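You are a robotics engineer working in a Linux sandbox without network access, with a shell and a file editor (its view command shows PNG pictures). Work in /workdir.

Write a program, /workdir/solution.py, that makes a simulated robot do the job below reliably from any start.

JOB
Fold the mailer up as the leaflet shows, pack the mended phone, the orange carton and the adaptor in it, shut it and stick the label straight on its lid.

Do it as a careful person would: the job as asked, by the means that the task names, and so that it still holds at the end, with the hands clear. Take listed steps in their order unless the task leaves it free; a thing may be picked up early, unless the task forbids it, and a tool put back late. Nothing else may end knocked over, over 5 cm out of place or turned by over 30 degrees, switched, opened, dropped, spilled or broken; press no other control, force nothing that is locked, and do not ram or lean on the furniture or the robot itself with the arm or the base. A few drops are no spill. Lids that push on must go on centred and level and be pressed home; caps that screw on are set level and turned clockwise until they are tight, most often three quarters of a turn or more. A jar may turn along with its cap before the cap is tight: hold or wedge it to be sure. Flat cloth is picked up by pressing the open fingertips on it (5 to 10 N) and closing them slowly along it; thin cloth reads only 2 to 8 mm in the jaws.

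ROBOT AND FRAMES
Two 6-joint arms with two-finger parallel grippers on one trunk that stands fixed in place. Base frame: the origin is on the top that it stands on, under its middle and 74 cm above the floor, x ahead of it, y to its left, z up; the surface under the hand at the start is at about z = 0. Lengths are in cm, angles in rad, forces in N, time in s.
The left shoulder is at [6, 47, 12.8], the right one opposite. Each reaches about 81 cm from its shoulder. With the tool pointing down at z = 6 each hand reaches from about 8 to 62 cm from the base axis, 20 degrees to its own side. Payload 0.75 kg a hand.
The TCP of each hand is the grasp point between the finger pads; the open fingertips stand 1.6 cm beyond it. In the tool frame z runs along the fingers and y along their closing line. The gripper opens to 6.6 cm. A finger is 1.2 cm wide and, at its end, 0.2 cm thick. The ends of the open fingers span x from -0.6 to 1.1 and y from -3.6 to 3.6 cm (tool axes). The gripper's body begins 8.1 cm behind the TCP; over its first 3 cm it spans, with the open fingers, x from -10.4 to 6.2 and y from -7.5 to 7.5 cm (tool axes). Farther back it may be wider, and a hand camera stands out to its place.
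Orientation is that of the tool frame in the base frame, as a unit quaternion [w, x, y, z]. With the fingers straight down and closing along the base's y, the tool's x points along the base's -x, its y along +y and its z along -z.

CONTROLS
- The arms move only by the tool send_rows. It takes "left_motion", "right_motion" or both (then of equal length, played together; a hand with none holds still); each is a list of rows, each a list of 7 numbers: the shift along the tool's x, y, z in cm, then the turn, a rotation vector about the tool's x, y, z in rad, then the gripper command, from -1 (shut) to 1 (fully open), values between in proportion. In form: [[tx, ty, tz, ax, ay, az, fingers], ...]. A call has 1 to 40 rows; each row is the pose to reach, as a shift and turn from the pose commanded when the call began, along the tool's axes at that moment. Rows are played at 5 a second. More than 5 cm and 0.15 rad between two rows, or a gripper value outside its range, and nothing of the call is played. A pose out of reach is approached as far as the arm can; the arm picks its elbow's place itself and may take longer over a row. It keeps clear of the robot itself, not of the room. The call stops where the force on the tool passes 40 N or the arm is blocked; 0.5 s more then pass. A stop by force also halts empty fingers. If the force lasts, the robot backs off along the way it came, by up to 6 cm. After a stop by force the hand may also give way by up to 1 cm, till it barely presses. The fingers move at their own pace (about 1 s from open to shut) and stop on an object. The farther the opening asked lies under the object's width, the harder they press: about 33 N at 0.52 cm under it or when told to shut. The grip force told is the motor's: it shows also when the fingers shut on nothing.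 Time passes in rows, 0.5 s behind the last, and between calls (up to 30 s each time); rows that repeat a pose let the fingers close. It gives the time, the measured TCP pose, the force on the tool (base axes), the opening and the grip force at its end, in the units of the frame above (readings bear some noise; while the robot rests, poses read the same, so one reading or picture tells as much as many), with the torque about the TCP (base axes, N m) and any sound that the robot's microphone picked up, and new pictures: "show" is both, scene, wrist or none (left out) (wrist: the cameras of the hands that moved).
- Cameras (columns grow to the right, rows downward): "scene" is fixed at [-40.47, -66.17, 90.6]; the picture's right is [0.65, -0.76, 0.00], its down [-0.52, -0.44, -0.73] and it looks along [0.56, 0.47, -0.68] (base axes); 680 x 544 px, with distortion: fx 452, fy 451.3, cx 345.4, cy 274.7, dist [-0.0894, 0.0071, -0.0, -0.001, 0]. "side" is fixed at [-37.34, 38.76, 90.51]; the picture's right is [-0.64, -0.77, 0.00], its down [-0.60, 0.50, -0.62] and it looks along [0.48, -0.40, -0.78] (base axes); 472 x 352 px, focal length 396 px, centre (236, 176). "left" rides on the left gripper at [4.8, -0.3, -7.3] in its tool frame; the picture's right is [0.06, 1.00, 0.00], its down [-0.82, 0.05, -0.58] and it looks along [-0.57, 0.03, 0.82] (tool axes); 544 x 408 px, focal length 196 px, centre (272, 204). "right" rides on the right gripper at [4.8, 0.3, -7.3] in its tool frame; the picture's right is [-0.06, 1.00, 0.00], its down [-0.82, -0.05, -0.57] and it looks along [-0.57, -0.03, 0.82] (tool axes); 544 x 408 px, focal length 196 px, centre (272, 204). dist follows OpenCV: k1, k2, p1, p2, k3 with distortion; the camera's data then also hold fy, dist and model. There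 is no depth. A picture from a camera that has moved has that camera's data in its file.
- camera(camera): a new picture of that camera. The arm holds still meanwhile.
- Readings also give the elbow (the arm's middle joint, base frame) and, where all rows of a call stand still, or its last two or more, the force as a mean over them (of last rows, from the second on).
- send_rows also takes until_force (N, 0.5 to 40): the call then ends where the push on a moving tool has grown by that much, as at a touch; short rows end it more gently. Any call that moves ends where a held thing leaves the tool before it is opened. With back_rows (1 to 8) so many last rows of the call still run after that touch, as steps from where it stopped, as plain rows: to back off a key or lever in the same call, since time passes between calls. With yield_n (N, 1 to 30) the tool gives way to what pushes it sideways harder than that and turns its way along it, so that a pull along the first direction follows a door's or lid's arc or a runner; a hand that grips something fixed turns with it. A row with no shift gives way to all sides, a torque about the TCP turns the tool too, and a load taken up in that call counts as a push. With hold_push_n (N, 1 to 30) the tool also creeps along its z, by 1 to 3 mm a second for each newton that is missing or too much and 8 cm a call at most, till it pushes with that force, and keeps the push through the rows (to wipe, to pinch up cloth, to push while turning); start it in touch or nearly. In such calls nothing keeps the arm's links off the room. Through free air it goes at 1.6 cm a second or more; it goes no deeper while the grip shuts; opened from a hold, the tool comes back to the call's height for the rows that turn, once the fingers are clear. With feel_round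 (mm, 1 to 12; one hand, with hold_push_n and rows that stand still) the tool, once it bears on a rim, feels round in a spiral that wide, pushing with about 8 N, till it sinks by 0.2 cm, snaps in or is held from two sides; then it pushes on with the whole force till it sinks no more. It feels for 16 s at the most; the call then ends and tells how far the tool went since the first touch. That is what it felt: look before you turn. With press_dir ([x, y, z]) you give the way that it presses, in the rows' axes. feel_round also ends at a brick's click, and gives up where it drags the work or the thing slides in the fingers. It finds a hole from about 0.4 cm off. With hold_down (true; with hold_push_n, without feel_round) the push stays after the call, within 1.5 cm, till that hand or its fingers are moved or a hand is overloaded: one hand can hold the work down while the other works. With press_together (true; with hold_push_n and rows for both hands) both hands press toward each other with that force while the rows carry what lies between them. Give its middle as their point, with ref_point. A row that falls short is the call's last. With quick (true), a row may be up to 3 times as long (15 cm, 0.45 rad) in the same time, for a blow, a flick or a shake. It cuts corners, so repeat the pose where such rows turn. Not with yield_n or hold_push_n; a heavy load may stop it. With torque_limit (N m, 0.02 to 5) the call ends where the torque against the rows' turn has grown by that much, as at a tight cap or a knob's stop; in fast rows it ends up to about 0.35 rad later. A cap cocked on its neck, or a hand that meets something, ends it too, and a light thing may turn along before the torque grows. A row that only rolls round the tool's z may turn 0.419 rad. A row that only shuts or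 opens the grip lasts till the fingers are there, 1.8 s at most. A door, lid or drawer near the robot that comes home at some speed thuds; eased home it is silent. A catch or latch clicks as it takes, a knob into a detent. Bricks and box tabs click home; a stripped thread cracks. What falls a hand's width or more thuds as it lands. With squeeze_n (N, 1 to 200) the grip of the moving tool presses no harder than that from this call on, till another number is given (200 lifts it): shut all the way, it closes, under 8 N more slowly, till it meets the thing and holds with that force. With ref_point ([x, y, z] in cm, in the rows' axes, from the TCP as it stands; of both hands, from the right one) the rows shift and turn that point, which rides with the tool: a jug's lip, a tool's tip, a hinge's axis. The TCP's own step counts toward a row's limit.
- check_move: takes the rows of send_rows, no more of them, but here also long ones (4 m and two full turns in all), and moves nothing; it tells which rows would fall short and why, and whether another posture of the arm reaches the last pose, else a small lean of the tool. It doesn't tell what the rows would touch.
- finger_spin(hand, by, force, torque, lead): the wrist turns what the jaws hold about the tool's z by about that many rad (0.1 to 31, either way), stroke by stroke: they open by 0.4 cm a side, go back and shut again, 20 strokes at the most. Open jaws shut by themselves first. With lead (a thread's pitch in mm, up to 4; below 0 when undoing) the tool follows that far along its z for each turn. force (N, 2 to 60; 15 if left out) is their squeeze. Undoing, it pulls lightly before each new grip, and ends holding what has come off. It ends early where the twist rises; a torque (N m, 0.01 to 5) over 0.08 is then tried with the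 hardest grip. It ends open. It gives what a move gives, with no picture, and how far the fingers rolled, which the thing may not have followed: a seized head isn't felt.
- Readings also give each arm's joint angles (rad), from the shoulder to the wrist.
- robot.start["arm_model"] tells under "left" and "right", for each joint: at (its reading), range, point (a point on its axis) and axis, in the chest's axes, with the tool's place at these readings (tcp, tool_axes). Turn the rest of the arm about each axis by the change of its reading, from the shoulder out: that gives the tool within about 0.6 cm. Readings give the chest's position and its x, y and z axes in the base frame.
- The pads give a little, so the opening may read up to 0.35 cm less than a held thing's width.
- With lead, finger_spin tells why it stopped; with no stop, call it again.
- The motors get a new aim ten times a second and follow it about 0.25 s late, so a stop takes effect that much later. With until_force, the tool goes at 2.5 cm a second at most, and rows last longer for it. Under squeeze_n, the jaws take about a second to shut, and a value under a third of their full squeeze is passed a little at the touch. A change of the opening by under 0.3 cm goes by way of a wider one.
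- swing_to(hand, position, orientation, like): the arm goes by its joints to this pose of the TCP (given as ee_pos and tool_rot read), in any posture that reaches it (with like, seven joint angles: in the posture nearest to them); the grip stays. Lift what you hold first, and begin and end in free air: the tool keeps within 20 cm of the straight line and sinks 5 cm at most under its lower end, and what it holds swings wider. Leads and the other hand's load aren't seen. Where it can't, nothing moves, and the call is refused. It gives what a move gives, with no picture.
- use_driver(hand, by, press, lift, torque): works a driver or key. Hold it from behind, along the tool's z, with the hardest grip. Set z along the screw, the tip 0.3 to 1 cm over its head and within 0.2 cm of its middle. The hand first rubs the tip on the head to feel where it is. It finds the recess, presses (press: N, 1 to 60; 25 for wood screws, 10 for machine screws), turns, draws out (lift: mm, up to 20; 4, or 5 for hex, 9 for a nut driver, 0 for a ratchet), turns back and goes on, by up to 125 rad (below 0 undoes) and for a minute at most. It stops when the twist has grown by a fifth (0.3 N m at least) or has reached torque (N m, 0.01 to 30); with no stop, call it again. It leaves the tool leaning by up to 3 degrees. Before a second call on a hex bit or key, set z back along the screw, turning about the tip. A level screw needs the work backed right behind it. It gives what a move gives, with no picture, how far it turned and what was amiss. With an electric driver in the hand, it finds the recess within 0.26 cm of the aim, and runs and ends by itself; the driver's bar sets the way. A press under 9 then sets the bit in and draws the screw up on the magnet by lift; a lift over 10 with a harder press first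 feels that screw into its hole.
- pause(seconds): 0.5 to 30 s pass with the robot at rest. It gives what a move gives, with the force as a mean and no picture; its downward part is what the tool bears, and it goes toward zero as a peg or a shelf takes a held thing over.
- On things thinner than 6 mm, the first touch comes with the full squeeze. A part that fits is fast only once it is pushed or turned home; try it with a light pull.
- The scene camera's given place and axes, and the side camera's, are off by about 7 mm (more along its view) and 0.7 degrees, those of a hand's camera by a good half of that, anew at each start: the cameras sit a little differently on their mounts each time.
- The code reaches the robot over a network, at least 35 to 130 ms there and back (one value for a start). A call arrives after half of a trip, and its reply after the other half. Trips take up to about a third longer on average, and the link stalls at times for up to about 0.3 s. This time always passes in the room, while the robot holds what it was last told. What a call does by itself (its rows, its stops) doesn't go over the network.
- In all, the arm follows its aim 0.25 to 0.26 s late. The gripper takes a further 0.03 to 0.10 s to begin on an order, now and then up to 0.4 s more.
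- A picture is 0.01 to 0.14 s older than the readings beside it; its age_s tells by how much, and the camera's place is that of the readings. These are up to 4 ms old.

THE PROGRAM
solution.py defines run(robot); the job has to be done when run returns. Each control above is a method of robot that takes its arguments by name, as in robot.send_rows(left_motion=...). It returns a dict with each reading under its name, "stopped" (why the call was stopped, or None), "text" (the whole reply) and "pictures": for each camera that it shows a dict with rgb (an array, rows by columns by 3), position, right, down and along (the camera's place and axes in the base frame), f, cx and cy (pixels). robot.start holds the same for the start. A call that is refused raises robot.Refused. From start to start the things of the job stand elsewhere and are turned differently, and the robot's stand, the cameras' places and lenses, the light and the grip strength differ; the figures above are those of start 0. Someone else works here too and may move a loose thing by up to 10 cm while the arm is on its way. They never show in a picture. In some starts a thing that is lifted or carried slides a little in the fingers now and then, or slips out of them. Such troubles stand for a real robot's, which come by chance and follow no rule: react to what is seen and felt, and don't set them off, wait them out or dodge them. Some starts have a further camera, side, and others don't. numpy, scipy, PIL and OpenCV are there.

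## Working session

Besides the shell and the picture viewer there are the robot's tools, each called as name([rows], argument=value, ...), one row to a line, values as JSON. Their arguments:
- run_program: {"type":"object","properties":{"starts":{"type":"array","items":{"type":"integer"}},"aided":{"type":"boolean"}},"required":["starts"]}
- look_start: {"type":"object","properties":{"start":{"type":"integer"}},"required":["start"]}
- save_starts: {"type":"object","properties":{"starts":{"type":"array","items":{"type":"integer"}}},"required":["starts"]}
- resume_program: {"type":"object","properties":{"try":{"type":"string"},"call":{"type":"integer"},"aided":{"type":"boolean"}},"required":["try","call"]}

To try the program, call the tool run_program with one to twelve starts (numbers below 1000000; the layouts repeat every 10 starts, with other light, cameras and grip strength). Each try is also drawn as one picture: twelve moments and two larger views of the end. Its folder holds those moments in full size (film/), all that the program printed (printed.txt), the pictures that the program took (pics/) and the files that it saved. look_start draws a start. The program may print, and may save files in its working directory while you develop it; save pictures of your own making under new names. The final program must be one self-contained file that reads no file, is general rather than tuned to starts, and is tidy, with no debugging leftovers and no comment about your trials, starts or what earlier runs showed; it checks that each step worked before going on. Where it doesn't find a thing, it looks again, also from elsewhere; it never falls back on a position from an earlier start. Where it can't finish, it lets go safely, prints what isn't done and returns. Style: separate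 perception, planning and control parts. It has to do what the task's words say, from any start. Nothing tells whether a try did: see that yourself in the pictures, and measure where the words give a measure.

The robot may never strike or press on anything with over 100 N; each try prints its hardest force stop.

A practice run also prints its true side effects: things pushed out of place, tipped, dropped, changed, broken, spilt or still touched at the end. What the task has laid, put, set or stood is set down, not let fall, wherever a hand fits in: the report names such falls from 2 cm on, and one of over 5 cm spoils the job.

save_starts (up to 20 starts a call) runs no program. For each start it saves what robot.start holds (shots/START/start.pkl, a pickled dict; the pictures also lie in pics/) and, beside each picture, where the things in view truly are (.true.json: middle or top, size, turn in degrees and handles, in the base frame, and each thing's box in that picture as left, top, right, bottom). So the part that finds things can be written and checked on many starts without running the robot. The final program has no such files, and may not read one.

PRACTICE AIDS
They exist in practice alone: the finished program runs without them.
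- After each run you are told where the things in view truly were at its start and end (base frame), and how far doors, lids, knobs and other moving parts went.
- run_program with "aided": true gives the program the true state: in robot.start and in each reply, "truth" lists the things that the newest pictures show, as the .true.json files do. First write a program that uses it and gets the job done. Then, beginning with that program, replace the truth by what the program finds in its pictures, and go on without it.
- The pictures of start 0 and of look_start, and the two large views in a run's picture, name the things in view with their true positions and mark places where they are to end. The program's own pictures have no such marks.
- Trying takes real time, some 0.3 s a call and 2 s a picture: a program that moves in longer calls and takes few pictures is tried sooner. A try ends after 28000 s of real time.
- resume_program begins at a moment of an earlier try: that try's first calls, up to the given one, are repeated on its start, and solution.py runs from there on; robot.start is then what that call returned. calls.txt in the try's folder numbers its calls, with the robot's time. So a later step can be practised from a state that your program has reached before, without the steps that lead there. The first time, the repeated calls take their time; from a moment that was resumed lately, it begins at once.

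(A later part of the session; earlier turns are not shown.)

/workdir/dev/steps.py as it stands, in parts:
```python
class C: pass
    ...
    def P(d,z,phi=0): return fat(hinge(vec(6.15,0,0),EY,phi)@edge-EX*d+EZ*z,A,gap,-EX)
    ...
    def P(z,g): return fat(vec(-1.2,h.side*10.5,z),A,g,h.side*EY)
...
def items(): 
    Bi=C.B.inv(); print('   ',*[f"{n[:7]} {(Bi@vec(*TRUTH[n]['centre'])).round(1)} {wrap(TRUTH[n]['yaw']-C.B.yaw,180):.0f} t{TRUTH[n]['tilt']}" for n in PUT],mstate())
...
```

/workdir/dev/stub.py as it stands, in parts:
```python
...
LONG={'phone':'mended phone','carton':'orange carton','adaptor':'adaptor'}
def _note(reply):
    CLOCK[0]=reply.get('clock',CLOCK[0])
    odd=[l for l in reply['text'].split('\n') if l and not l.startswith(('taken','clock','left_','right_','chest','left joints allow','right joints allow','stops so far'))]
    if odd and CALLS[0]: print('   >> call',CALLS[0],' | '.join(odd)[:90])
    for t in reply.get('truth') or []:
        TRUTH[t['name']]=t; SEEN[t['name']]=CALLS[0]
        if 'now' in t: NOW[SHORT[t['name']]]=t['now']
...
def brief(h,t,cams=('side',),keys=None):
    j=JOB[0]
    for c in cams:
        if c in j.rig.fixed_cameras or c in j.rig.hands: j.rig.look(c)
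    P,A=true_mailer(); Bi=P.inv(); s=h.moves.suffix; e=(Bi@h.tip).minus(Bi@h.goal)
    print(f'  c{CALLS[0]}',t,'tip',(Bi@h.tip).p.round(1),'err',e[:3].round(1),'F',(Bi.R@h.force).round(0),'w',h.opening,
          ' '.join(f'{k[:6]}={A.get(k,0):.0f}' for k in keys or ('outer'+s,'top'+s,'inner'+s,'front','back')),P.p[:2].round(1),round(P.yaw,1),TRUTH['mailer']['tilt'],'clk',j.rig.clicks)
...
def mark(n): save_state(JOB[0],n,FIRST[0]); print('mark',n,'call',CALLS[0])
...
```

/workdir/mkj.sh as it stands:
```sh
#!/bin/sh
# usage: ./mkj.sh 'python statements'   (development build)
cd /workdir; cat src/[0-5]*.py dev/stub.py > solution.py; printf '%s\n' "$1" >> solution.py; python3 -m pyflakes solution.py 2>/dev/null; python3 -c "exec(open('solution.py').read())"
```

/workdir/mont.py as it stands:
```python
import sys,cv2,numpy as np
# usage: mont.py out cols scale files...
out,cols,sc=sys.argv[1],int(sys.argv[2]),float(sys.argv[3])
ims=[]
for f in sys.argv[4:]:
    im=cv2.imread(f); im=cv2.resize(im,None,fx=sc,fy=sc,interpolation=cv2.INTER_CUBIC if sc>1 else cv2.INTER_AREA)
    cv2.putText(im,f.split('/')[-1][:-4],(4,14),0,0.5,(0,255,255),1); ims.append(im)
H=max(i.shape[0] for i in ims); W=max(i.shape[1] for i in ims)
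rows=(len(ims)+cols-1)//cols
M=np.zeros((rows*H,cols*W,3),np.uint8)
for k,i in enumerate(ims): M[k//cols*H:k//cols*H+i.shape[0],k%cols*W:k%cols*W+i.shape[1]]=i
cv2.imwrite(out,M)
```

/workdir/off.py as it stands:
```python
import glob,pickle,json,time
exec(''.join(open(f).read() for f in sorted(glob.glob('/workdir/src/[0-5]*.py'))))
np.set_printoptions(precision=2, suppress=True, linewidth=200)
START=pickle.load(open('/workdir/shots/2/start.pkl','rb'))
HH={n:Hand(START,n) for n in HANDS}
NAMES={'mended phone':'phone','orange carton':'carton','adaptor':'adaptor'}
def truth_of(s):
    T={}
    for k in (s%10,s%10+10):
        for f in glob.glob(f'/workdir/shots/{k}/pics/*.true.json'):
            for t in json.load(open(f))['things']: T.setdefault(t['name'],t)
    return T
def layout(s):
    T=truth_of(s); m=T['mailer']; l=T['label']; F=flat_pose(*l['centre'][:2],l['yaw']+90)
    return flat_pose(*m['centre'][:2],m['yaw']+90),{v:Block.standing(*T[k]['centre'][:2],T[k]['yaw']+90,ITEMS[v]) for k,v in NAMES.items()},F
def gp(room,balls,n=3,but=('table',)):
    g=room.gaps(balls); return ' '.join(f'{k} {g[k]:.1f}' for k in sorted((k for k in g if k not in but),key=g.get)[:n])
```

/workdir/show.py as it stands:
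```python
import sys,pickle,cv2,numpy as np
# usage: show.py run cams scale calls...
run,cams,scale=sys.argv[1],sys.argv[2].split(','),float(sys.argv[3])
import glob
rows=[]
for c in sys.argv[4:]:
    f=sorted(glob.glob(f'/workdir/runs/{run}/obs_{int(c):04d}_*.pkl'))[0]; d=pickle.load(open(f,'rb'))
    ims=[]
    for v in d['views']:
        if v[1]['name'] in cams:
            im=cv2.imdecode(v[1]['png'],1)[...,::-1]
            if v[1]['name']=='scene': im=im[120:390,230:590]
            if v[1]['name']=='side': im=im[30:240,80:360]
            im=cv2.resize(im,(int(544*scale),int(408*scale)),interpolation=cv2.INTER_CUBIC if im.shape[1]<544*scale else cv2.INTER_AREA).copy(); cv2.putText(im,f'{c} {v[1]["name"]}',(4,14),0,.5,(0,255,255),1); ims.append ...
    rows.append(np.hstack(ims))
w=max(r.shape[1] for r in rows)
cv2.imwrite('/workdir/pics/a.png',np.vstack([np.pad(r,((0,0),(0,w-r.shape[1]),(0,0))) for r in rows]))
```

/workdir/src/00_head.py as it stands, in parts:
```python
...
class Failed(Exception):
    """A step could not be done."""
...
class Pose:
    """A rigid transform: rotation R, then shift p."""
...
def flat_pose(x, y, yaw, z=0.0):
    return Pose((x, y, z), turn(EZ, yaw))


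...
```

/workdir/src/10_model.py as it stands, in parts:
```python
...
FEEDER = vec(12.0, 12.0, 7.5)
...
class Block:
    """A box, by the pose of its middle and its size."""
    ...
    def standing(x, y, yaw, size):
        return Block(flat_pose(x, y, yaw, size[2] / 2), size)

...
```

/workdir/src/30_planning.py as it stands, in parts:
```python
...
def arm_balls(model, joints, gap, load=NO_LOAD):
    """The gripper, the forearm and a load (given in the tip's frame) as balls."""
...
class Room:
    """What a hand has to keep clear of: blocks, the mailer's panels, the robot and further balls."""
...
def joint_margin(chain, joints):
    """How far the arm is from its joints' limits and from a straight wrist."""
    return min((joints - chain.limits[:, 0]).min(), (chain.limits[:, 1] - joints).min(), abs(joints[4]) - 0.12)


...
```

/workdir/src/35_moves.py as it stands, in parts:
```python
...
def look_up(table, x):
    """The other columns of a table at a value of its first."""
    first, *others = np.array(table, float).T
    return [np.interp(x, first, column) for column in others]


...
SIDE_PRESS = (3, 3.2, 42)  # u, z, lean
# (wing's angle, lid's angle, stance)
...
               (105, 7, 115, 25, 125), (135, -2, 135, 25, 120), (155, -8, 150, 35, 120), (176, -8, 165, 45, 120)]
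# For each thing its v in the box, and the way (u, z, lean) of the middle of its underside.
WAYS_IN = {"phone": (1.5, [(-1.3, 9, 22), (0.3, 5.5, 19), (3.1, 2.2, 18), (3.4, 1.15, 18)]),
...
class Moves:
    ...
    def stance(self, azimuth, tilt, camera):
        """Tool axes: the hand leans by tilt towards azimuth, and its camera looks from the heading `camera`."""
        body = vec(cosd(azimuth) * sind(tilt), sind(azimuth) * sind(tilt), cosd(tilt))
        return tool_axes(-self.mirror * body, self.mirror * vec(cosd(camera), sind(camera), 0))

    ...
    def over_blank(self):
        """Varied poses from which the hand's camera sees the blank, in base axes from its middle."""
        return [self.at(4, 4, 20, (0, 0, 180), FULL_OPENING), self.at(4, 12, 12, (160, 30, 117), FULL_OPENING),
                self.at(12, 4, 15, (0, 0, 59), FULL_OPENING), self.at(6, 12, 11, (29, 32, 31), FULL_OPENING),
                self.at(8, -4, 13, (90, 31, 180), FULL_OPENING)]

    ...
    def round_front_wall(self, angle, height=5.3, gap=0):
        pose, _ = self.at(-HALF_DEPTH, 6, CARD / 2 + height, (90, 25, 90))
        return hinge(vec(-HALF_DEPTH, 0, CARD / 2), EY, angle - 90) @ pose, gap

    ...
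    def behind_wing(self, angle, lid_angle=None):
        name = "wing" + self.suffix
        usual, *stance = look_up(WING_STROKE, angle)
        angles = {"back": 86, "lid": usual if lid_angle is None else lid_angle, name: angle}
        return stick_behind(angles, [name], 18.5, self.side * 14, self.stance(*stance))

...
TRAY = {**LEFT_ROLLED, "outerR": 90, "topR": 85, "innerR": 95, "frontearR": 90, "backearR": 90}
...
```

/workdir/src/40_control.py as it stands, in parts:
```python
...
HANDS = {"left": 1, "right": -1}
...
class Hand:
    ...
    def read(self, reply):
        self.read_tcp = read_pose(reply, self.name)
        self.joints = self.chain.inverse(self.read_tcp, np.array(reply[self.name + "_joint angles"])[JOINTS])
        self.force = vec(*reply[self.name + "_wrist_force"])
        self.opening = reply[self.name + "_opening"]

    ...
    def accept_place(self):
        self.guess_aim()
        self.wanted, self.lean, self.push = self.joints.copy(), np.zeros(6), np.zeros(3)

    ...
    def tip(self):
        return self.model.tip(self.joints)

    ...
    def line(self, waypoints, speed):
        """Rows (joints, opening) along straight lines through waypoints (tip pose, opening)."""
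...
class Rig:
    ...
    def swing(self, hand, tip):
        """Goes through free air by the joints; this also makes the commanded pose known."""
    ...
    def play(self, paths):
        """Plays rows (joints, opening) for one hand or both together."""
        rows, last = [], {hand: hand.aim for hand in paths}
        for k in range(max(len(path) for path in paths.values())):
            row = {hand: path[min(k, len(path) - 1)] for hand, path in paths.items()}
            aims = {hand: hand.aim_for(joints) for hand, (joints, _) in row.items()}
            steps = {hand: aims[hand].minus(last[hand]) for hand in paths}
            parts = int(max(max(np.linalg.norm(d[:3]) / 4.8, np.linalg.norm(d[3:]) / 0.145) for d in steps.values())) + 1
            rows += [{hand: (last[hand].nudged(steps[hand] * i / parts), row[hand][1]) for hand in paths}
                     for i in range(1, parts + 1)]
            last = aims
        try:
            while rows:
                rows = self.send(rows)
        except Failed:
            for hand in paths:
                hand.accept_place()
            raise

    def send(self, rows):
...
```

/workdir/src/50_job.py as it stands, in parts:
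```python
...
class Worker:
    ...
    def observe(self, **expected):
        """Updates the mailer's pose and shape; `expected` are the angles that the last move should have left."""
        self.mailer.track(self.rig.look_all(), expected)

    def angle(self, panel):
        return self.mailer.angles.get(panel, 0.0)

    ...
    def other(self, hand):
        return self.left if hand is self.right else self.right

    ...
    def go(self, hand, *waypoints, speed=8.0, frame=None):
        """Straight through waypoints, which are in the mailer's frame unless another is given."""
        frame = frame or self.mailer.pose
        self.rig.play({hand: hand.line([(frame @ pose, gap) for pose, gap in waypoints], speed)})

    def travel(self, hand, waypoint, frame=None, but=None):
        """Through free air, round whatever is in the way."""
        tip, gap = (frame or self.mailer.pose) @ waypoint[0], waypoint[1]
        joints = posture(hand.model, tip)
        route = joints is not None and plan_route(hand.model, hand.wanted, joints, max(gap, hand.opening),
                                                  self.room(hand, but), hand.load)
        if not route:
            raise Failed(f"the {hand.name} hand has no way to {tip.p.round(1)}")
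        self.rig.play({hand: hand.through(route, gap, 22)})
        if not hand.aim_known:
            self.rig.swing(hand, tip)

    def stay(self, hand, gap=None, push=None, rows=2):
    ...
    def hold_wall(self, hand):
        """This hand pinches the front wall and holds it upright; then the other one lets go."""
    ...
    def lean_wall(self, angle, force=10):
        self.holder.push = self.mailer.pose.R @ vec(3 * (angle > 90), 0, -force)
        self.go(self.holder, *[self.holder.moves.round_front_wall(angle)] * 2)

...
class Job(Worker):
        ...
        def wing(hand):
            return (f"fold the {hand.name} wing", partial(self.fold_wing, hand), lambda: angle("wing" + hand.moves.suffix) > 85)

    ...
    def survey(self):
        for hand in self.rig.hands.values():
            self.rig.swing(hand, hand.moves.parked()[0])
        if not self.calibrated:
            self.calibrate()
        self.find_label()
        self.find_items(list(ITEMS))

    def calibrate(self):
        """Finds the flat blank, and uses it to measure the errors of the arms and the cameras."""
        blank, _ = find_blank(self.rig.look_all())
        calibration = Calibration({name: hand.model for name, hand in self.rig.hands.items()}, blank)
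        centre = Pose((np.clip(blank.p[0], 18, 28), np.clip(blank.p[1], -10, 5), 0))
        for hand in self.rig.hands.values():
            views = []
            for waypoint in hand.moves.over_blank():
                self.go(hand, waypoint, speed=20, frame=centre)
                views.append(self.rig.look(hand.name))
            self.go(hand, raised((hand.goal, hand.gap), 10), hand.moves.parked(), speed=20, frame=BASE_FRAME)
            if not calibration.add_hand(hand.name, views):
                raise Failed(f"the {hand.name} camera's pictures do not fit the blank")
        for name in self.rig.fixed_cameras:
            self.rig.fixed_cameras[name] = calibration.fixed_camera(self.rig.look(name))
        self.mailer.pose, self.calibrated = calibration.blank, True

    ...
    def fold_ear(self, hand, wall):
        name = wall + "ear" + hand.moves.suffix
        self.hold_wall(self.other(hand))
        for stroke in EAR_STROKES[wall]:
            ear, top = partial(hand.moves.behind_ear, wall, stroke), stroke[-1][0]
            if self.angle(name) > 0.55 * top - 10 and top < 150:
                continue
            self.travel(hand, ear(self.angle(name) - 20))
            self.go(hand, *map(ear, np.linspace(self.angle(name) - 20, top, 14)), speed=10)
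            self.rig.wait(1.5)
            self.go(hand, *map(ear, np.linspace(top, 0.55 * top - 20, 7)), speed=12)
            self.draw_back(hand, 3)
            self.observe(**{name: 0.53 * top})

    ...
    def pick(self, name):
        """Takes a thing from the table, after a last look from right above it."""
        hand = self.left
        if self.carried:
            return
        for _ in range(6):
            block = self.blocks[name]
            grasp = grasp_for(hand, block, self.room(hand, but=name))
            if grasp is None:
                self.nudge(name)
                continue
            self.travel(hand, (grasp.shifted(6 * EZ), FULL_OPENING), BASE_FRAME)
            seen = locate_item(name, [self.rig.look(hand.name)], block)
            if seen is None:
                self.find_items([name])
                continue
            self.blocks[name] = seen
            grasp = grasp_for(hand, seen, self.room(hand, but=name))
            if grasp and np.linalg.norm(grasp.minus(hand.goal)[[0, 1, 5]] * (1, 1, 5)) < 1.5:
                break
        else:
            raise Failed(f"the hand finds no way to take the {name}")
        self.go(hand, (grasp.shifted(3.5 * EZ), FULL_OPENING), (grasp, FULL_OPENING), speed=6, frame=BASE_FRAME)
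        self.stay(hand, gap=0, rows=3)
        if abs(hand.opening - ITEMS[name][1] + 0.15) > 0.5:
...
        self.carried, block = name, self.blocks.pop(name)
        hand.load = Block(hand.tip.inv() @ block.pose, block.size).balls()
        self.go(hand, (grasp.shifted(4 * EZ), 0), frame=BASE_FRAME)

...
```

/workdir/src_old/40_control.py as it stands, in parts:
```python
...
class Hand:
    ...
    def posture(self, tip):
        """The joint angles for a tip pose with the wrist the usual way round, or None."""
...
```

resume_program(try="089_start2", call=336, aided=true)

```text
start 2: the program ran to its end; ended at 452 s after 27 calls; force stops 0; side effects: send box front is still touched; send box right dust is still touched; picture: runs/092_start2/film.png
truly, at the start (base frame, cm): mailer middle [19.9, -4.8, 0.2], turned -102.0 degrees; mended phone middle [6.2, 21.9, 0.8], turned -108.0 degrees; mailer inside top [20.3, -4.9, 0.3], turned -102.0 degrees; orange carton middle [6.2, 33.3, 0.8], turned -110.0 degrees; adaptor middle [27.7, 23.9, 1.1], turned -108.0 degrees; label middle [24.0, -46.6, 7.5], turned -78.0 degrees; mailer lid middle [38.7, -8.9, 0.2], turned to -0.0 degrees (shut 90.0, open 0.0); mailer back wall middle [29.4, -6.9, 0.2], turned to -0.0 degrees (shut 90.0, open 0.0); mailer right lid wing middle [36.2, -20.5, 0.2], turned to 0.0 degrees (shut 90.0, open 0.0); mailer right back ear middle [26.6, -19.3, 0.2], turned to 0.0 degrees (shut 90.0, open 0.0); mailer tuck flap middle [47.7, -10.9, 0.2], turned to -0.0 degrees (shut 90.0, open 0.0); mailer left lid wing middle [41.3, 2.6, 0.2], turned to 0.0 degrees (shut 90.0, open 0.0); mailer left inner wall middle [24.6, 16.3, 0.2], turned to 0.0 degrees (shut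 90.0, open 0.0); mailer right outer wall middle [17.0, -18.4, 0.2], turned to 0.0 degrees (shut 90.0, open 0.0); mailer left back ear middle [32.0, 5.6, 0.2], turned to 0.0 degrees (shut 90.0, open 0.0); mailer left wall top middle [23.7, 12.5, 0.2], turned to 0.0 degrees (shut 90.0, open 0.0)
truly, at the end (base frame, cm): mailer middle [24.1, 5.9, 0.4], turned -91.0 degrees; mended phone middle [6.2, 21.9, 0.8], turned -108.0 degrees; mailer inside top [24.5, 5.9, 0.6], turned -91.0 degrees; orange carton middle [6.2, 33.3, 0.8], turned -110.0 degrees; adaptor middle [30.2, 34.1, 1.1], turned -120.0 degrees; label middle [24.0, -46.6, 7.5], turned -78.0 degrees; mailer right lid wing middle [27.0, -4.3, 13.5], turned to 67.3 degrees (shut 90.0, open 0.0); mailer left front ear middle [20.6, 16.0, 3.8], turned to 89.5 degrees (shut 90.0, open 0.0); mailer front wall middle [17.6, 6.1, 3.7], turned to 87.0 degrees (shut 90.0, open 0.0); mailer right wall top middle [23.6, -4.0, 7.6], turned to 88.0 degrees (shut 90.0, open 0.0); mailer left wall top middle [24.0, 16.0, 7.5], turned to 87.1 degrees (shut 90.0, open 0.0); mailer left inner wall middle [24.2, 15.6, 4.0], turned to 92.3 degrees (shut 90.0, open 0.0); mailer left outer wall middle [24.2, 16.3, 3.9], turned to 89.6 degrees (shut 90.0, open 0.0); mailer right outer wall middle [23.7, -4.4, 4.0], turned to 89.6 degrees (shut 90.0, open 0.0); mailer right inner wall middle [23.8, -3.7, 4.1], turned to 91.4 degrees (shut 90.0, open 0.0); mailer lid middle [29.6, 5.9, 13.7], turned to 6.6 degrees (shut 90.0, open 0.0)
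truly, parts that move: mailer lid turns from 90 (shut) to 0 (open) degrees: -0 at the start, -12.3 to 6.6 on the way, 6.6 at the end; mailer back wall turns from 90 (shut) to 0 (open) degrees: -0 at the start, -0 to 137.3 on the way, 86.9 at the end; mailer right lid wing turns from 90 (shut) to 0 (open) degrees: 0 at the start, 0 to 67.3 on the way, 67.3 at the end; mailer right back ear turns from 90 (shut) to 0 (open) degrees: 0 at the start, -100.8 to 170.6 on the way, 89.5 at the end; mailer tuck flap turns from 90 (shut) to 0 (open) degrees: -0 at the start, -0 to -0 on the way, -0 at the end; mailer left lid wing turns from 90 (shut) to 0 (open) degrees: 0 at the start, 0 to 8 on the way, 7.4 at the end; mailer left inner wall turns from 90 (shut) to 0 (open) degrees: 0 at the start, 0 to 109.4 on the way, 92.3 at the end; mailer right outer wall turns from 90 (shut) to 0 (open) degrees: 0 at the start, -1.3 to 90.3 on the way, 89.6 at the end
  c339 first tip [ 10.2 -12.7  11.8] err [-0.1 -0.1 -0.1] F [-1. -1.  2.] w 0.0 back=84 lid=-0 wingR=0 tuck=-0 [23.8  5.7] -3.0 0 clk 4
  c343 [23.8  5.7] -3 t0 back=85 backearR=90 wingL=7 innerL=92 outerR=90 backearL=90 topL=87 topR=88 innerR=91 outerL=90 front=87 frontearL=90 frontearR=90 
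  c345 -10 tip [  7.8 -13.6  12.4] err [0.1 0.1 0. ] F [12. 10. -0.] w 0.0 back=85 lid=-0 wingR=0 tuck=-0 [23.8  5.7] -3.0 0 clk 4
  c347 10 tip [  6.5 -13.9  12.2] err [ 0.5 -0.1 -0. ] F [13. 10. -1.] w 0.0 back=85 lid=-0 wingR=10 tuck=-0 [23.8  5.7] -3.0 0 clk 4
  c349 30 tip [  5.2 -13.7  12.2] err [ 0.7 -0.2  0.1] F [13.  8.  0.] w 0.0 back=85 lid=-0 wingR=16 tuck=-0 [23.8  5.7] -3.0 1 clk 4
  c353 [23.8  5.7] -3 t1 wingR=16 
  c355 50 tip [  3.7 -12.7  12.2] err [ 0.5 -0.3  0.1] F [9. 9. 1.] w 0.0 back=87 lid=-0 wingR=34 tuck=-0 [23.8  5.7] -3.0 1 clk 4
  c357 70 tip [  2.9 -11.4  12.2] err [ 0.4 -0.2 -0.1] F [ 9. 10.  1.] w 0.0 back=87 lid=4 wingR=54 tuck=-0 [23.8  5.7] -3.0 1 clk 4
  c361 [23.8  5.7] -3 t1 lid=4 wingR=54 
  c363 90 tip [  2.3 -10.6  12.3] err [ 0.8 -0.5 -0.1] F [9. 9. 1.] w 0.0 back=87 lid=4 wingR=67 tuck=-0 [24.1  5.9] -1.0 2 clk 4
```

```bash
cd /workdir && python3 - <<'E'
p='/workdir/src/35_moves.py'; s=open(p).read()
s=s.replace('''WING_STROKE = [(-15, 8, 45, 45, 170), (15, 8, 45, 45, 170), (45, 8, 60, 28, 150), (75, 3, 75, 25, 150),
               (105, 3, 115, 25, 125), (135, -5, 135, 25, 120),''','''WING_STROKE = [(-15, 8, 45, 45, 170), (15, 8, 45, 45, 170), (45, 9, 60, 28, 150), (75, 9, 75, 25, 150),
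               (105, 7, 115, 25, 125), (135, -2, 135, 25, 120),''')
s=s.replace("[name], 18.3, self.side * 13.8,","[name], 18.5, self.side * 14,")
open(p,'w').write(s)
p='/workdir/src/50_job.py'; s=open(p).read()
s=s.replace('''        self.hold_wall(self.other(hand))
        first = wing(''','''        self.hold_wall(self.other(hand))
        self.lean_wall(90)
        first = wing(''')
s=s.replace('''raise Failed(f"the {name} is not in the fingers")''','''raise Failed(f"the {name} is not in the fingers, which closed to {hand.opening} cm")''')
open(p,'w').write(s)
E
python3 show.py 089_start2 left 1.0 405 420 422; ./mkj.sh "RESUME='089_start2/state_14.pkl'"; python3 - <<'E'
import pickle
for c in ('0405','0420','0422'):
    d=pickle.load(open(f'/workdir/runs/089_start2/obs_{c}_itemphone.pkl','rb')); print(d['truth']['mended phone'],d['age']['mended phone'],d['tips']['left'][1])
E
```

```text
{'name': 'mended phone', 'centre': [6.2, 21.9, 0.8], 'size': [4.8, 11.4, 1.6], 'yaw': -108.0, 'tilt': 0, 'foot_top_z': [0.0, 1.6]} 0 [ 6.37133427 20.97580803  7.38021203]
{'name': 'mended phone', 'centre': [5.4, 18.9, 0.8], 'size': [4.8, 11.4, 1.6], 'yaw': -107.0, 'tilt': 0, 'foot_top_z': [0.0, 1.6]} 0 [ 6.29825144 20.94563749  7.49040827]
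{'name': 'mended phone', 'centre': [5.4, 18.9, 0.8], 'size': [4.8, 11.4, 1.6], 'yaw': -107.0, 'tilt': 0, 'foot_top_z': [0.0, 1.6]} 0 [ 5.50079048 17.93560971  7.57814603]
```

View /workdir/pics/a.png

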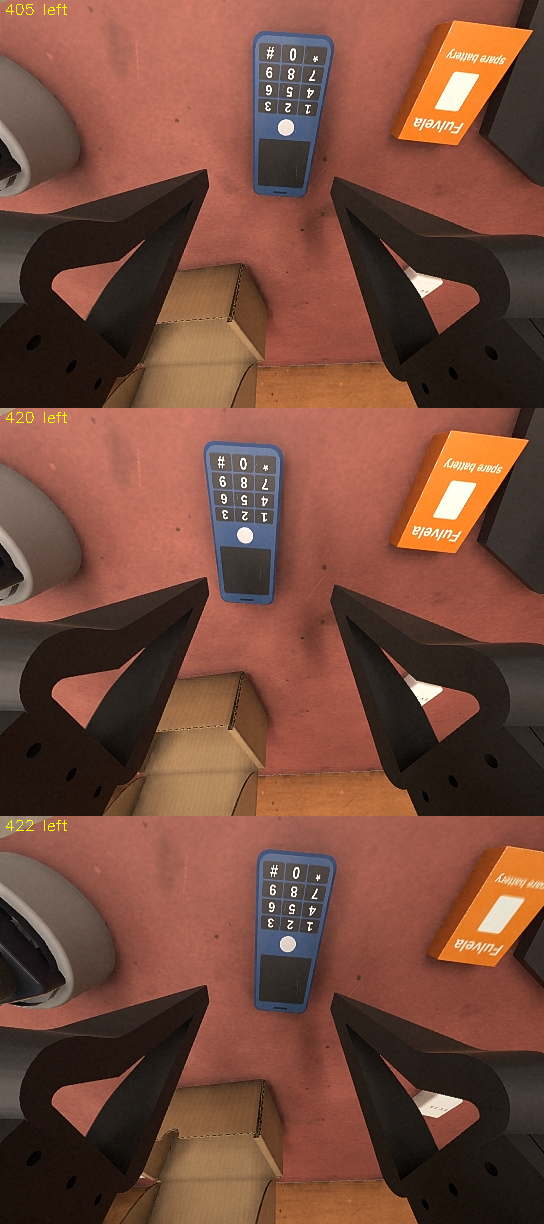

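```bash
cd /workdir && python3 - <<'E'
p='/workdir/src/40_control.py'; s=open(p).read()
s=s.replace('''        except Failed:
            for hand in paths:
                hand.accept_place()
            raise
''','''        except Failed:
            for hand in self.hands.values():
                hand.accept_place()
            raise
''')
open(p,'w').write(s)
p='/workdir/src/50_job.py'; s=open(p).read()
s=s.replace('''        if not hand.aim_known:
            self.rig.swing(hand, tip)
''','''        if not hand.aim_known or np.linalg.norm(hand.tip.p - tip.p) > 0.6:
            self.rig.swing(hand, tip)
''')
s=s.replace('''        centre = Pose((np.clip(blank.p[0], 18, 28), np.clip(blank.p[1], -10, 5), 0))
        for hand in self.rig.hands.values():
            views = []
''','''        for hand in self.rig.hands.values():
            views, centre = [], Pose((np.clip(blank.p[0], 18, 26), hand.side * np.clip(hand.side * blank.p[1], -6, 10), 0))
''')
open(p,'w').write(s)
p='/workdir/dev/stub.py'; s=open(p).read()
s=s.replace('''' | '.join(odd)[:90])''','''' | '.join(odd)[:90],*([PREV[0],'->',[reply.get(h+'_wrist_force') for h in HANDS]] if reply.get('stopped') else []))
    if 'left_wrist_force' in reply: PREV[0]=[reply.get(h+'_wrist_force') for h in HANDS]''').replace("def _note(reply):","PREV=[None]\ndef _note(reply):")
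open(p,'w').write(s)
E
python3 - <<'E'
exec(open('/workdir/off.py').read())
for n,h in HH.items():
    for x in (18,26):
        for y in (-6,10):
            c=Pose((x,h.side*y,0)); print(n,x,y,[None if (q:=posture(h.model,c@w[0])) is None else round(float(joint_margin(h.chain,q)),2) for w in h.moves.over_blank()])
E
./mkj.sh "RESUME='089_start2/state_14.pkl'"
```

```text
left 18 -6 [0.34, 0.88, 0.4, 0.81, 0.69]
left 18 10 [0.66, 0.75, 0.78, 0.79, 0.67]
left 26 -6 [None, 0.81, None, 0.64, 0.52]
left 26 10 [0.62, 0.64, 0.7, 0.68, 0.79]
right 18 -6 [0.34, 0.88, 0.39, 0.81, 0.69]
right 18 10 [0.66, 0.76, 0.78, 0.79, 0.67]
right 26 -6 [None, 0.81, None, 0.64, 0.52]
right 26 10 [0.62, 0.64, 0.7, 0.68, 0.78]
```

resume_program(try="089_start2", call=336, aided=true)

```text
start 2: the program ran to its end; ended at 474 s after 24 calls; force stops 2, the hardest at 41 N; side effects: send box front is still touched; picture: runs/093_start2/film.png
truly, at the start (base frame, cm): mailer middle [19.9, -4.8, 0.2], turned -102.0 degrees; mended phone middle [6.2, 21.9, 0.8], turned -108.0 degrees; mailer inside top [20.3, -4.9, 0.3], turned -102.0 degrees; orange carton middle [6.2, 33.3, 0.8], turned -110.0 degrees; adaptor middle [27.7, 23.9, 1.1], turned -108.0 degrees; label middle [24.0, -46.6, 7.5], turned -78.0 degrees; mailer lid middle [38.7, -8.9, 0.2], turned to -0.0 degrees (shut 90.0, open 0.0); mailer back wall middle [29.4, -6.9, 0.2], turned to -0.0 degrees (shut 90.0, open 0.0); mailer right lid wing middle [36.2, -20.5, 0.2], turned to 0.0 degrees (shut 90.0, open 0.0); mailer right back ear middle [26.6, -19.3, 0.2], turned to 0.0 degrees (shut 90.0, open 0.0); mailer tuck flap middle [47.7, -10.9, 0.2], turned to -0.0 degrees (shut 90.0, open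 0.0); mailer left lid wing middle [41.3, 2.6, 0.2], turned to 0.0 degrees (shut 90.0, open 0.0); mailer left inner wall middle [24.6, 16.3, 0.2], turned to 0.0 degrees (shut 90.0, open 0.0); mailer right outer wall middle [17.0, -18.4, 0.2], turned to 0.0 degrees (shut 90.0, open 0.0); mailer left back ear middle [32.0, 5.6, 0.2], turned to 0.0 degrees (shut 90.0, open 0.0); mailer left wall top middle [23.7, 12.5, 0.2], turned to 0.0 degrees (shut 90.0, open 0.0)
truly, at the end (base frame, cm): mailer middle [23.2, 5.8, 1.1], turned -98.0 degrees; mended phone middle [6.2, 21.9, 0.8], turned -108.0 degrees; mailer inside top [23.6, 5.7, 1.2], turned -98.0 degrees; orange carton middle [6.2, 33.3, 0.8], turned -110.0 degrees; adaptor middle [30.2, 34.1, 1.1], turned -120.0 degrees; label middle [24.0, -46.6, 7.5], turned -78.0 degrees; mailer left front ear middle [21.4, 16.4, 3.6], turned to 89.6 degrees (shut 90.0, open 0.0); mailer front wall middle [17.2, 7.0, 4.5], turned to 90.1 degrees (shut 90.0, open 0.0); mailer left wall top middle [24.7, 16.3, 7.3], turned to 86.4 degrees (shut 90.0, open 0.0); mailer left inner wall middle [24.7, 15.6, 3.9], turned to 93.1 degrees (shut 90.0, open 0.0); mailer left outer wall middle [24.8, 16.3, 3.7], turned to 89.6 degrees (shut 90.0, open 0.0); mailer left lid wing middle [29.5, 17.9, 13.0], turned to 7.3 degrees (shut 90.0, open 0.0); mailer back wall middle [29.3, 5.2, 4.7], turned to 91.1 degrees (shut 90.0, open 0.0); mailer lid middle [28.1, 6.2, 14.0], turned to 10.1 degrees (shut 90.0, open 0.0); mailer right inner wall middle [21.9, -3.4, 5.5], turned to 92.1 degrees (shut 90.0, open 0.0); mailer right wall top middle [21.8, -3.5, 9.0], turned to 87.3 degrees (shut 90.0, open 0.0)
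truly, parts that move: mailer lid turns from 90 (shut) to 0 (open) degrees: -0 at the start, -0.2 to 25.5 on the way, 10.1 at the end; mailer back wall turns from 90 (shut) to 0 (open) degrees: -0 at the start, -0 to 91.1 on the way, 91.1 at the end; mailer right lid wing turns from 90 (shut) to 0 (open) degrees: 0 at the start, 0 to 8.9 on the way, 8.8 at the end; mailer right back ear turns from 90 (shut) to 0 (open) degrees: 0 at the start, 0 to 0 on the way, 0 at the end; mailer tuck flap turns from 90 (shut) to 0 (open) degrees: -0 at the start, -0 to 27 on the way, 11.3 at the end; mailer left lid wing turns from 90 (shut) to 0 (open) degrees: 0 at the start, 0 to 7.3 on the way, 7.3 at the end; mailer left inner wall turns from 90 (shut) to 0 (open) degrees: 0 at the start, 0 to 93.1 on the way, 93.1 at the end; mailer right outer wall turns from 90 (shut) to 0 (open) degrees: 0 at the start, 0 to 89.6 on the way, 89.6 at the end
## 14 fold the right wing c336 0s
   >> call 340 stopped in row 29 (right hand): the force on the tool passed its limit at 41 N (the readin [[-3.2, -2.0, 14.0], [0.6, 0.2, 3.4]] -> [[0.4, 2.1, 0.9], [1.5, 1.1, 2.3]]
fold the right wing: a move ended early: stopped in row 29 (right hand): the force on the tool passed its limit at 41 N (the readings are from after the stop); the commanded pose is now the measured one.
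  c348 [23.55  5.7 ] -5 t4 lid=9 back=91 wingR=9 backearR=90 tuck=11 wingL=7 innerL=93 outerR=90 backearL=90 topL=86 topR=87 innerR=92 outerL=90 front=90 frontearL=90 frontearR=90 base=7 
   >> call 352 stopped in row 27 (right hand): the force on the tool passed its limit at 40 N (the readin [[-4.0, 0.6, 7.5], [3.0, 1.1, 3.8]] -> [[1.7, 1.6, 1.9], [0.7, 1.3, 2.0]]
fold the right wing: a move ended early: stopped in row 27 (right hand): the force on the tool passed its limit at 40 N (the readings are from after the stop); the commanded pose is now the measured one.
  c360 [23.13  5.81] -8 t5  
GIVEN UP 2 tries did not do it
mended phone [-19.   13.6   0.8] 80 0 [0.0, 1.6]; orange carton [-20.6  24.9   0.8] 78 0 [0.0, 1.6]; adaptor [ 3.1 29.   1.1] 68 0 [0.0, 2.1]; label [  8.2 -51.8   7.5] -70 0 [7.4, 7.6];
```

```bash
cd /workdir; grep -n -A14 "^WING" dev/steps.py | head -50; python3 - <<'E'
exec(open('/workdir/off.py').read())
h=HH['right']; P=flat_pose(23.8,5.7,-3); m=h.moves
h.wanted=posture(h.model,P@m.behind_wing(-28,-2)[0]); h.gap=0; n=0
for a in np.linspace(-20,176,22):
    w=m.behind_wing(a); rows=h.line([(P@w[0],0)],8); h.wanted=rows[-1][0]; n+=len(rows)
    room=Room({},P,{**TRAY,'back':87,'lid':2,'wingR':a})
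    print(round(a),n,w[0].p.round(1),h.wanted.round(2),gp(room,arm_balls(h.model,h.wanted,0)[4:]))
E
python3 mont.py pics/a.png 3 0.8 $(ls runs/093_start2/film/*.png | head -12 | tail -12 | awk 'NR%2==0')
```

```text
204:WING=[(-15,45,45,150),(15,45,35,150),(45,45,25,150),(75,60,25,150),(105,120,15,120),(135,150,25,120),(160,165,35,120),(176,165,45,120)]
205-def lidtell(h,t,c='scene'):
206-    C.rig.look(c); Bi=C.B.inv(); e=(Bi@h.tip).minus(Bi@h.goal); a=true_angles(); m=TRUTH['mailer']
207-    print(t,'err',e[:3].round(1),'F',(Bi.R@h.force).round(0),'w',h.opening,' '.join(f'{k}={a.get(k,0):.0f}{"" if C.rig.reply["clock"]-NOW[k][1]<1 else "?"}' for k in('back','lid','wingL','wingR','tuck','front')),m['centre'],m['yaw']+90,m['tilt'])
208-def wing_pose(h,a,lid=0,back=86):
209-    n='wing'+('L' if h.side>0 else 'R')
210-    return behind({'back':back,'lid':lid,n:a},[n],20.6,h.side*13.8,sc(h,*table(WING,a)))
211-def s_wing(h):
212-    n='wing'+('L' if h.side>0 else 'R'); lid=NOW['lid'][0]
213-    travel(h,wing_pose(h,-25,lid),0)
214-    for r in((-25,45),(60,105),(120,150),(160,176)):
215-        go(h,*[wing_pose(h,a,0) for a in np.linspace(*r,5)]); lidtell(h,f'w {r[1]}')
216-    go(h,wing_pose(h,176,-10)); lidtell(h,'-10'); go(h,wing_pose(h,176,-20)); lidtell(h,'-20')
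217-    go(h,*[wing_pose(h,a,0) for a in np.linspace(176,65,7)],speed=12); go(h,here(h).shifted(-3*here(h).R[:,2])); lidtell(h,'rest')
218:WING=[(-15,45,45,170),(15,45,45,170),(45,60,28,150),(75,75,25,150),(105,115,25,125),(135,135,25,120),(155,150,35,120),(176,165,45,120)]
219-def wing_pose(h,a,lid=0,back=86):
220-    n='wing'+('L' if h.side>0 else 'R')
221-    return behind({'back':back,'lid':lid,n:a},[n],18.3,h.side*13.8,sc(h,*table(WING,a)))
222-def s_wing(h):
223-    n='wing'+('L' if h.side>0 else 'R'); lid=NOW['lid'][0]
224-    travel(h,wing_pose(h,-25,lid),0)
225-    for r,l in(((-25,30),8),((40,60),8),((70,105),3),((120,150),-5),((160,176),-8)):
226-        go(h,*[wing_pose(h,a,l) for a in np.linspace(*r,5)]); lidtell(h,f'w {r[1]}')
227-    go(h,wing_pose(h,176,-18)); lidtell(h,'-18')
228-    go(h,*[wing_pose(h,a,0) for a in np.linspace(176,65,7)],speed=12); go(h,here(h).shifted(-3*here(h).R[:,2])); lidtell(h,'rest')
229-def tuck_pose(h,lid,a,t,cam,back=0,v=4.5,r=3):
230-    side=vec(0,h.side,0); A=tool_axes(-(EX*cosd(t)+side*sind(t)),cam*(side*cosd(t)-EX*sind(t)))
231-    return panel_poses({'back':85,'lid':lid,'tuck':a})['tuck']@Pose((25.2+r,h.side*v,.15),A)@Pose((0,0,-back))
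232-def s_hold(h,lean=87,f=10):
-20 2 [  8.5 -13.5  12.6] [0.65 0.4  1.52 0.8  1.38 0.15] wingR -0.3 lid 5.0 tuck 6.4
-11 3 [  7.8 -13.8  12.6] [0.66 0.38 1.56 0.8  1.37 0.14] wingR -0.2 lid 4.9 tuck 6.2
-1 4 [  7.  -14.   12.5] [0.67 0.35 1.6  0.81 1.35 0.14] wingR -0.1 lid 4.8 tuck 6.0
8 5 [  6.2 -14.   12.5] [0.68 0.34 1.63 0.81 1.33 0.14] wingR 0.1 lid 4.6 tuck 5.7
17 6 [  5.4 -14.   12.4] [0.7  0.31 1.66 0.8  1.3  0.14] wingR 0.1 lid 4.4 tuck 5.0
27 8 [  4.6 -13.7  12.3] [0.75 0.25 1.71 0.72 1.2  0.14] wingR 0.0 tuck 3.8 lid 4.2
36 10 [  3.8 -13.4  12.3] [0.82 0.2  1.73 0.62 1.12 0.17] wingR -0.1 tuck 2.9 lid 4.0
45 12 [  3.1 -12.9  12.2] [0.89 0.18 1.73 0.51 1.08 0.21] wingR -0.3 tuck 2.9 lid 3.6
55 13 [  2.5 -12.3  12.1] [0.92 0.17 1.74 0.47 1.03 0.26] wingR -0.2 tuck 3.3 lid 3.4
64 14 [  2.1 -11.6  12.1] [0.96 0.16 1.75 0.43 0.99 0.31] wingR -0.2 lid 3.3 tuck 3.7
73 15 [  1.7 -11.   12.1] [1.   0.16 1.74 0.38 0.96 0.37] wingR -0.1 tuck 2.9 lid 3.3
83 17 [  1.6 -10.3  12.1] [1.05 0.14 1.77 0.29 0.88 0.36] wingR -0.0 tuck 1.5 lid 3.8
92 19 [ 1.5 -9.6 12.1] [1.1  0.14 1.77 0.16 0.82 0.35] wingR 0.1 tuck 0.6 lid 3.6
101 21 [ 1.5 -8.9 12.2] [1.16 0.15 1.75 0.   0.81 0.33] wingR 0.2 tuck 0.9 lid 3.4
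111 23 [ 1.8 -8.1 12.4] [ 1.2   0.18  1.71 -0.1   0.83  0.33] wingR 0.2 tuck 1.6 lid 3.2
120 24 [ 2.3 -7.3 12.6] [ 1.21  0.21  1.65 -0.17  0.87  0.34] wingR 0.2 tuck 2.0 lid 2.8
129 25 [ 2.9 -6.6 12.8] [ 1.23  0.25  1.59 -0.22  0.91  0.33] wingR -0.1 tuck 2.2 lid 2.4
139 26 [ 3.7 -6.  12.9] [ 1.24  0.27  1.56 -0.3   0.93  0.35] wingR -0.3 tuck 1.4 lid 2.1
148 28 [ 4.6 -5.4 12.9] [ 1.27  0.29  1.56 -0.45  0.91  0.43] wingR -0.5 tuck 0.9 lid 1.6
157 30 [ 5.5 -5.  12.8] [ 1.3   0.32  1.55 -0.6   0.92  0.49] wingR -0.7 tuck 0.6 lid 0.9
167 32 [ 6.2 -4.6 12.7] [ 1.33  0.36  1.53 -0.73  0.97  0.54] wingR -0.6 lid 0.4 tuck 0.7
176 34 [ 7.1 -4.4 12.5] [ 1.36  0.42  1.49 -0.84  1.04  0.57] wingR -0.5 lid -0.2 tuck 1.1
```

```bash
cd /workdir && ls runs/093_start2/film runs/093_start2 | head -40; cat runs/093_start2/calls.txt | tail -26 | tr '\n' ';'; cat > dev/x1.py <<'E'
def EXP(self):
        hand=self.right
        name, wing = "wing" + hand.moves.suffix, hand.moves.behind_wing
        K=('back','lid','wingR','tuck'); C=('side','right','scene')
        self.hold_wall(self.other(hand)); self.lean_wall(90)
        first = wing(self.angle(name) - 28, self.angle("lid") + self.angle("back") - 86)
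        self.travel(hand, first); mark(51)
        A=np.linspace(-20,176,22)
        for part in (A[:9],A[9:12],A[12:15]):
            self.go(hand,*map(wing,part)); self.observe(); brief(hand,round(part[-1]),(),K)
E
./mkj.sh "RESUME='089_start2/state_14.pkl'
$(cat dev/x1.py)"
```

```text
runs/093_start2:
calls.txt
film
film.png
obs_0348_search.pkl
obs_0360_search.pkl
pics
printed.txt
solution.py
state_14.pkl

runs/093_start2/film:
00_435s.png
01_435s.png
02_457s.png
03_457s.png
04_457s.png
05_457s.png
06_474s.png
07_474s.png
08_474s.png
09_474s.png
10_474s.png
11_474s.png
335 434.7 s camera;336 434.8 s camera;337 435.8 s send_rows;338 436.8 s send_rows;339 445.3 s send_rows;340 451.6 s send_rows;341 452.6 s send_rows;342 453.9 s send_rows;343 456.4 s send_rows;344 457.2 s swing_to;345 457.3 s camera;346 457.4 s camera;347 457.5 s camera;348 457.6 s camera;349 458.6 s send_rows;350 459.6 s send_rows;351 462.2 s send_rows;352 468.0 s send_rows;353 469.1 s send_rows;354 470.5 s send_rows;355 473.0 s send_rows;356 473.8 s swing_to;357 473.8 s camera;358 473.9 s camera;359 474.0 s camera;360 474.1 s camera;
```

resume_program(try="089_start2", call=336, aided=true)

```text
start 2: the program ran to its end; ended at 453 s after 18 calls; force stops 0; side effects: send box front is still touched; send box right dust is still touched; picture: runs/094_start2/film.png
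truly, at the start (base frame, cm): mailer middle [19.9, -4.8, 0.2], turned -102.0 degrees; mended phone middle [6.2, 21.9, 0.8], turned -108.0 degrees; mailer inside top [20.3, -4.9, 0.3], turned -102.0 degrees; orange carton middle [6.2, 33.3, 0.8], turned -110.0 degrees; adaptor middle [27.7, 23.9, 1.1], turned -108.0 degrees; label middle [24.0, -46.6, 7.5], turned -78.0 degrees; mailer lid middle [38.7, -8.9, 0.2], turned to -0.0 degrees (shut 90.0, open 0.0); mailer back wall middle [29.4, -6.9, 0.2], turned to -0.0 degrees (shut 90.0, open 0.0); mailer right lid wing middle [36.2, -20.5, 0.2], turned to 0.0 degrees (shut 90.0, open 0.0); mailer right back ear middle [26.6, -19.3, 0.2], turned to 0.0 degrees (shut 90.0, open 0.0); mailer tuck flap middle [47.7, -10.9, 0.2], turned to -0.0 degrees (shut 90.0, open 0.0); mailer left lid wing middle [41.3, 2.6, 0.2], turned to 0.0 degrees (shut 90.0, open 0.0); mailer left inner wall middle [24.6, 16.3, 0.2], turned to 0.0 degrees (shut 90.0, open 0.0); mailer right outer wall middle [17.0, -18.4, 0.2], turned to 0.0 degrees (shut 90.0, open 0.0); mailer left back ear middle [32.0, 5.6, 0.2], turned to 0.0 degrees (shut 90.0, open 0.0); mailer left wall top middle [23.7, 12.5, 0.2], turned to 0.0 degrees (shut 90.0, open 0.0)
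truly, at the end (base frame, cm): mailer middle [24.6, 6.4, 0.7], turned -88.0 degrees; mended phone middle [6.2, 21.9, 0.8], turned -108.0 degrees; mailer inside top [25.0, 6.4, 0.9], turned -88.0 degrees; orange carton middle [6.2, 33.3, 0.8], turned -110.0 degrees; adaptor middle [30.2, 34.1, 1.1], turned -120.0 degrees; label middle [24.0, -46.6, 7.5], turned -78.0 degrees; mailer right lid wing middle [26.4, -4.1, 13.3], turned to 52.3 degrees (shut 90.0, open 0.0); mailer left front ear middle [20.8, 16.3, 3.7], turned to 89.6 degrees (shut 90.0, open 0.0); mailer front wall middle [18.3, 6.3, 3.9], turned to 91.0 degrees (shut 90.0, open 0.0); mailer left wall top middle [23.9, 16.5, 7.6], turned to 86.4 degrees (shut 90.0, open 0.0); mailer right wall top middle [24.5, -3.5, 8.1], turned to 89.2 degrees (shut 90.0, open 0.0); mailer left inner wall middle [24.1, 16.1, 4.1], turned to 93.0 degrees (shut 90.0, open 0.0); mailer left outer wall middle [24.1, 16.8, 4.0], turned to 89.6 degrees (shut 90.0, open 0.0); mailer right outer wall middle [24.7, -3.9, 4.5], turned to 89.6 degrees (shut 90.0, open 0.0); mailer right inner wall middle [24.7, -3.2, 4.6], turned to 90.3 degrees (shut 90.0, open 0.0); mailer lid middle [28.1, 6.8, 13.7], turned to 16.8 degrees (shut 90.0, open 0.0)
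truly, parts that move: mailer lid turns from 90 (shut) to 0 (open) degrees: -0 at the start, -0.2 to 16.8 on the way, 16.8 at the end; mailer back wall turns from 90 (shut) to 0 (open) degrees: -0 at the start, -0 to 84.6 on the way, 84.6 at the end; mailer right lid wing turns from 90 (shut) to 0 (open) degrees: 0 at the start, 0 to 52.5 on the way, 52.3 at the end; mailer right back ear turns from 90 (shut) to 0 (open) degrees: 0 at the start, 0 to 0 on the way, 0 at the end; mailer tuck flap turns from 90 (shut) to 0 (open) degrees: -0 at the start, -0 to -0 on the way, -0 at the end; mailer left lid wing turns from 90 (shut) to 0 (open) degrees: 0 at the start, 0 to 0 on the way, 0 at the end; mailer left inner wall turns from 90 (shut) to 0 (open) degrees: 0 at the start, 0 to 93 on the way, 93 at the end; mailer right outer wall turns from 90 (shut) to 0 (open) degrees: 0 at the start, 0 to 89.6 on the way, 89.6 at the end
mark 51 call 339
  c344 [23.6  5.6] -4 t1 lid=8 back=85 wingR=19 backearR=90 wingL=7 innerL=93 outerR=90 backearL=90 topL=86 topR=87 innerR=92 outerL=90 front=89 frontearL=90 frontearR=90 
  c344 55 tip [  4.  -12.3  12.3] err [ 0.9 -0.2  0.1] F [10. 10.  1.] w 0.0 back=85 lid=8 wingR=19 tuck=-0 [23.6  5.6] -4.0 1 clk 4
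  c349 [23.79  5.8 ] -3 t3 lid=13 wingR=42 base=3 
  c349 83 tip [  2.4 -11.2  12.2] err [ 1.2 -0.6  0.1] F [9. 6. 2.] w 0.0 back=85 lid=13 wingR=42 tuck=-0 [23.8  5.8] -3.0 3 clk 4
  c354 [24.58  6.4 ] 2 t3 lid=17 wingR=52 
  c354 111 tip [  2.6 -10.1  12.6] err [ 2.3 -1.3  0.2] F [ -2. -19.  -0.] w 0.0 back=85 lid=17 wingR=52 tuck=-0 [24.6  6.4] 2.0 3 clk 4
```

```bash
cd /workdir && python3 - <<'E'
p='/workdir/src/35_moves.py'; s=open(p).read()
a=s.index("# (wing's angle, lid's angle, stance)"); b=s.index("# For each thing its v")
s=s[:a]+'''# (wing's angle, lid's angle, u and v in the flat blank, azimuth, tilt)
WING_STROKE = [(-15, 5, 17.6, 13.2, 60, 55), (15, 8, 17.6, 13.2, 82, 55), (45, 12, 17.6, 13.2, 110, 55),
               (75, 12, 17.6, 13.2, 140, 52), (105, 8, 18, 13.6, 160, 45), (135, -2, 18.5, 14, 165, 38),
               (155, -8, 18.5, 14, 165, 40), (176, -8, 18.5, 14, 165, 45)]
'''+s[b:]
s=s.replace('''        usual, *stance = look_up(WING_STROKE, angle)
''','''        usual, u, v, azimuth, tilt = look_up(WING_STROKE, angle)
''').replace("[name], 18.5, self.side * 14, self.stance(*stance))","[name], u, self.side * v, self.stance(azimuth, tilt, azimuth + 180))")
open(p,'w').write(s)
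E
python3 - <<'E'
exec(open('/workdir/off.py').read())
for n in ('right','left'):
  h=HH[n]; P=flat_pose(23.8,5.7,-3); m=h.moves; o=HH['left' if n=='right' else 'right']
  ob=arm_balls(o.model,posture(o.model,P@o.moves.round_front_wall(88)[0]),0)
  for a in (-28,-15,15,45,75,105,135,155,176):
    w=m.behind_wing(a); q=posture(h.model,P@w[0])
    room=Room({'feeder':Block.standing(30,-36,0,FEEDER)},P,{**TRAY,'back':87,'lid':2,'wing'+m.suffix:a},[ob])
    print(n,round(a),w[0].p.round(1),None if q is None else (q.round(2),gp(room,arm_balls(h.model,q,0)[4:],4)))
E
```

```text
right -28 [  9.8 -12.   11.6] (array([0.61, 0.37, 1.71, 1.07, 1.18, 1.2 ]), 'wingR -0.2 leaflet 3.5 lid 4.8 tuck 6.4')
right -15 [  8.5 -12.8  11.6] (array([0.61, 0.33, 1.78, 1.08, 1.17, 1.18]), 'wingR -0.3 leaflet 4.1 lid 4.8 tuck 6.2')
right 15 [  5.7 -13.2  11.5] (array([0.72, 0.09, 2.14, 1.34, 0.75, 1.22]), 'wingR -0.5 tuck 4.5 lid 4.5 wingL 4.6')
right 45 [  3.5 -12.3  11.2] None
right 75 [  2.3 -10.7  11. ] (array([ 1.39,  0.07,  2.14, -1.32,  0.58, -1.36]), 'wingR -0.3 topR 4.1 outerR 4.1 innerR 4.4')
right 105 [ 1.9 -8.6 11.7] (array([ 1.46,  0.25,  1.8 , -0.91,  0.96, -1.48]), 'wingR 0.0 frontearR 4.7 topR 4.7 outerR 4.8')
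right 135 [ 3.4 -6.2 12.9] (array([ 1.4 ,  0.34,  1.54, -0.7 ,  1.09, -1.67]), 'wingR -0.1 robot 2.6 lid 3.2 tuck 3.9')
right 155 [ 5.3 -5.1 12.9] (array([ 1.37,  0.38,  1.49, -0.74,  1.07, -1.68]), 'wingR -0.5 lid 1.4 robot 2.0 tuck 2.3')
right 176 [ 7.  -4.4 12.5] (array([ 1.36,  0.41,  1.51, -0.85,  1.04, -1.6 ]), 'wingR -0.4 lid -0.1 tuck 1.6 robot 2.3')
left -28 [ 9.8 12.  11.6] (array([0.37, 0.32, 1.8 , 0.95, 1.41, 1.01]), 'wingL -0.2 lid 4.8 tuck 6.1 wingR 6.3')
left -15 [ 8.5 12.8 11.6] (array([0.36, 0.28, 1.86, 0.95, 1.41, 0.99]), 'wingL -0.3 lid 4.8 tuck 6.0 wingR 6.1')
left 15 [ 5.7 13.2 11.5] (array([0.38, 0.02, 2.24, 1.16, 1.07, 1.05]), 'wingL -0.5 lid 4.3 tuck 4.4 wingR 4.4')
left 45 [ 3.5 12.3 11.2] (array([ 0.62, -0.25,  2.55,  1.58,  0.52,  1.14]), 'wingL -0.6 lid 4.8 outerL 5.3 topL 5.3')
left 75 [ 2.3 10.7 11. ] (array([ 1.17, -0.28,  2.54, -1.53,  0.32, -1.35]), 'wingL -0.3 topL 4.1 outerL 4.1 innerL 4.3')
left 105 [ 1.9  8.6 11.7] (array([ 1.35, -0.12,  2.27, -1.01,  0.75, -1.5 ]), 'wingL 0.0 outerL 4.6 frontearL 4.7 innerL 4.7')
left 135 [ 3.4  6.2 12.9] (array([ 1.3 , -0.02,  2.05, -0.74,  0.86, -1.73]), 'wingL -0.1 robot 2.6 lid 3.2 tuck 3.9')
left 155 [ 5.3  5.1 12.9] (array([ 1.27,  0.03,  2.  , -0.79,  0.83, -1.72]), 'wingL -0.5 lid 1.4 robot 2.0 tuck 2.3')
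left 176 [ 7.   4.4 12.5] (array([ 1.26,  0.06,  2.02, -0.95,  0.79, -1.59]), 'wingL -0.4 lid -0.1 tuck 1.6 robot 2.3')
```

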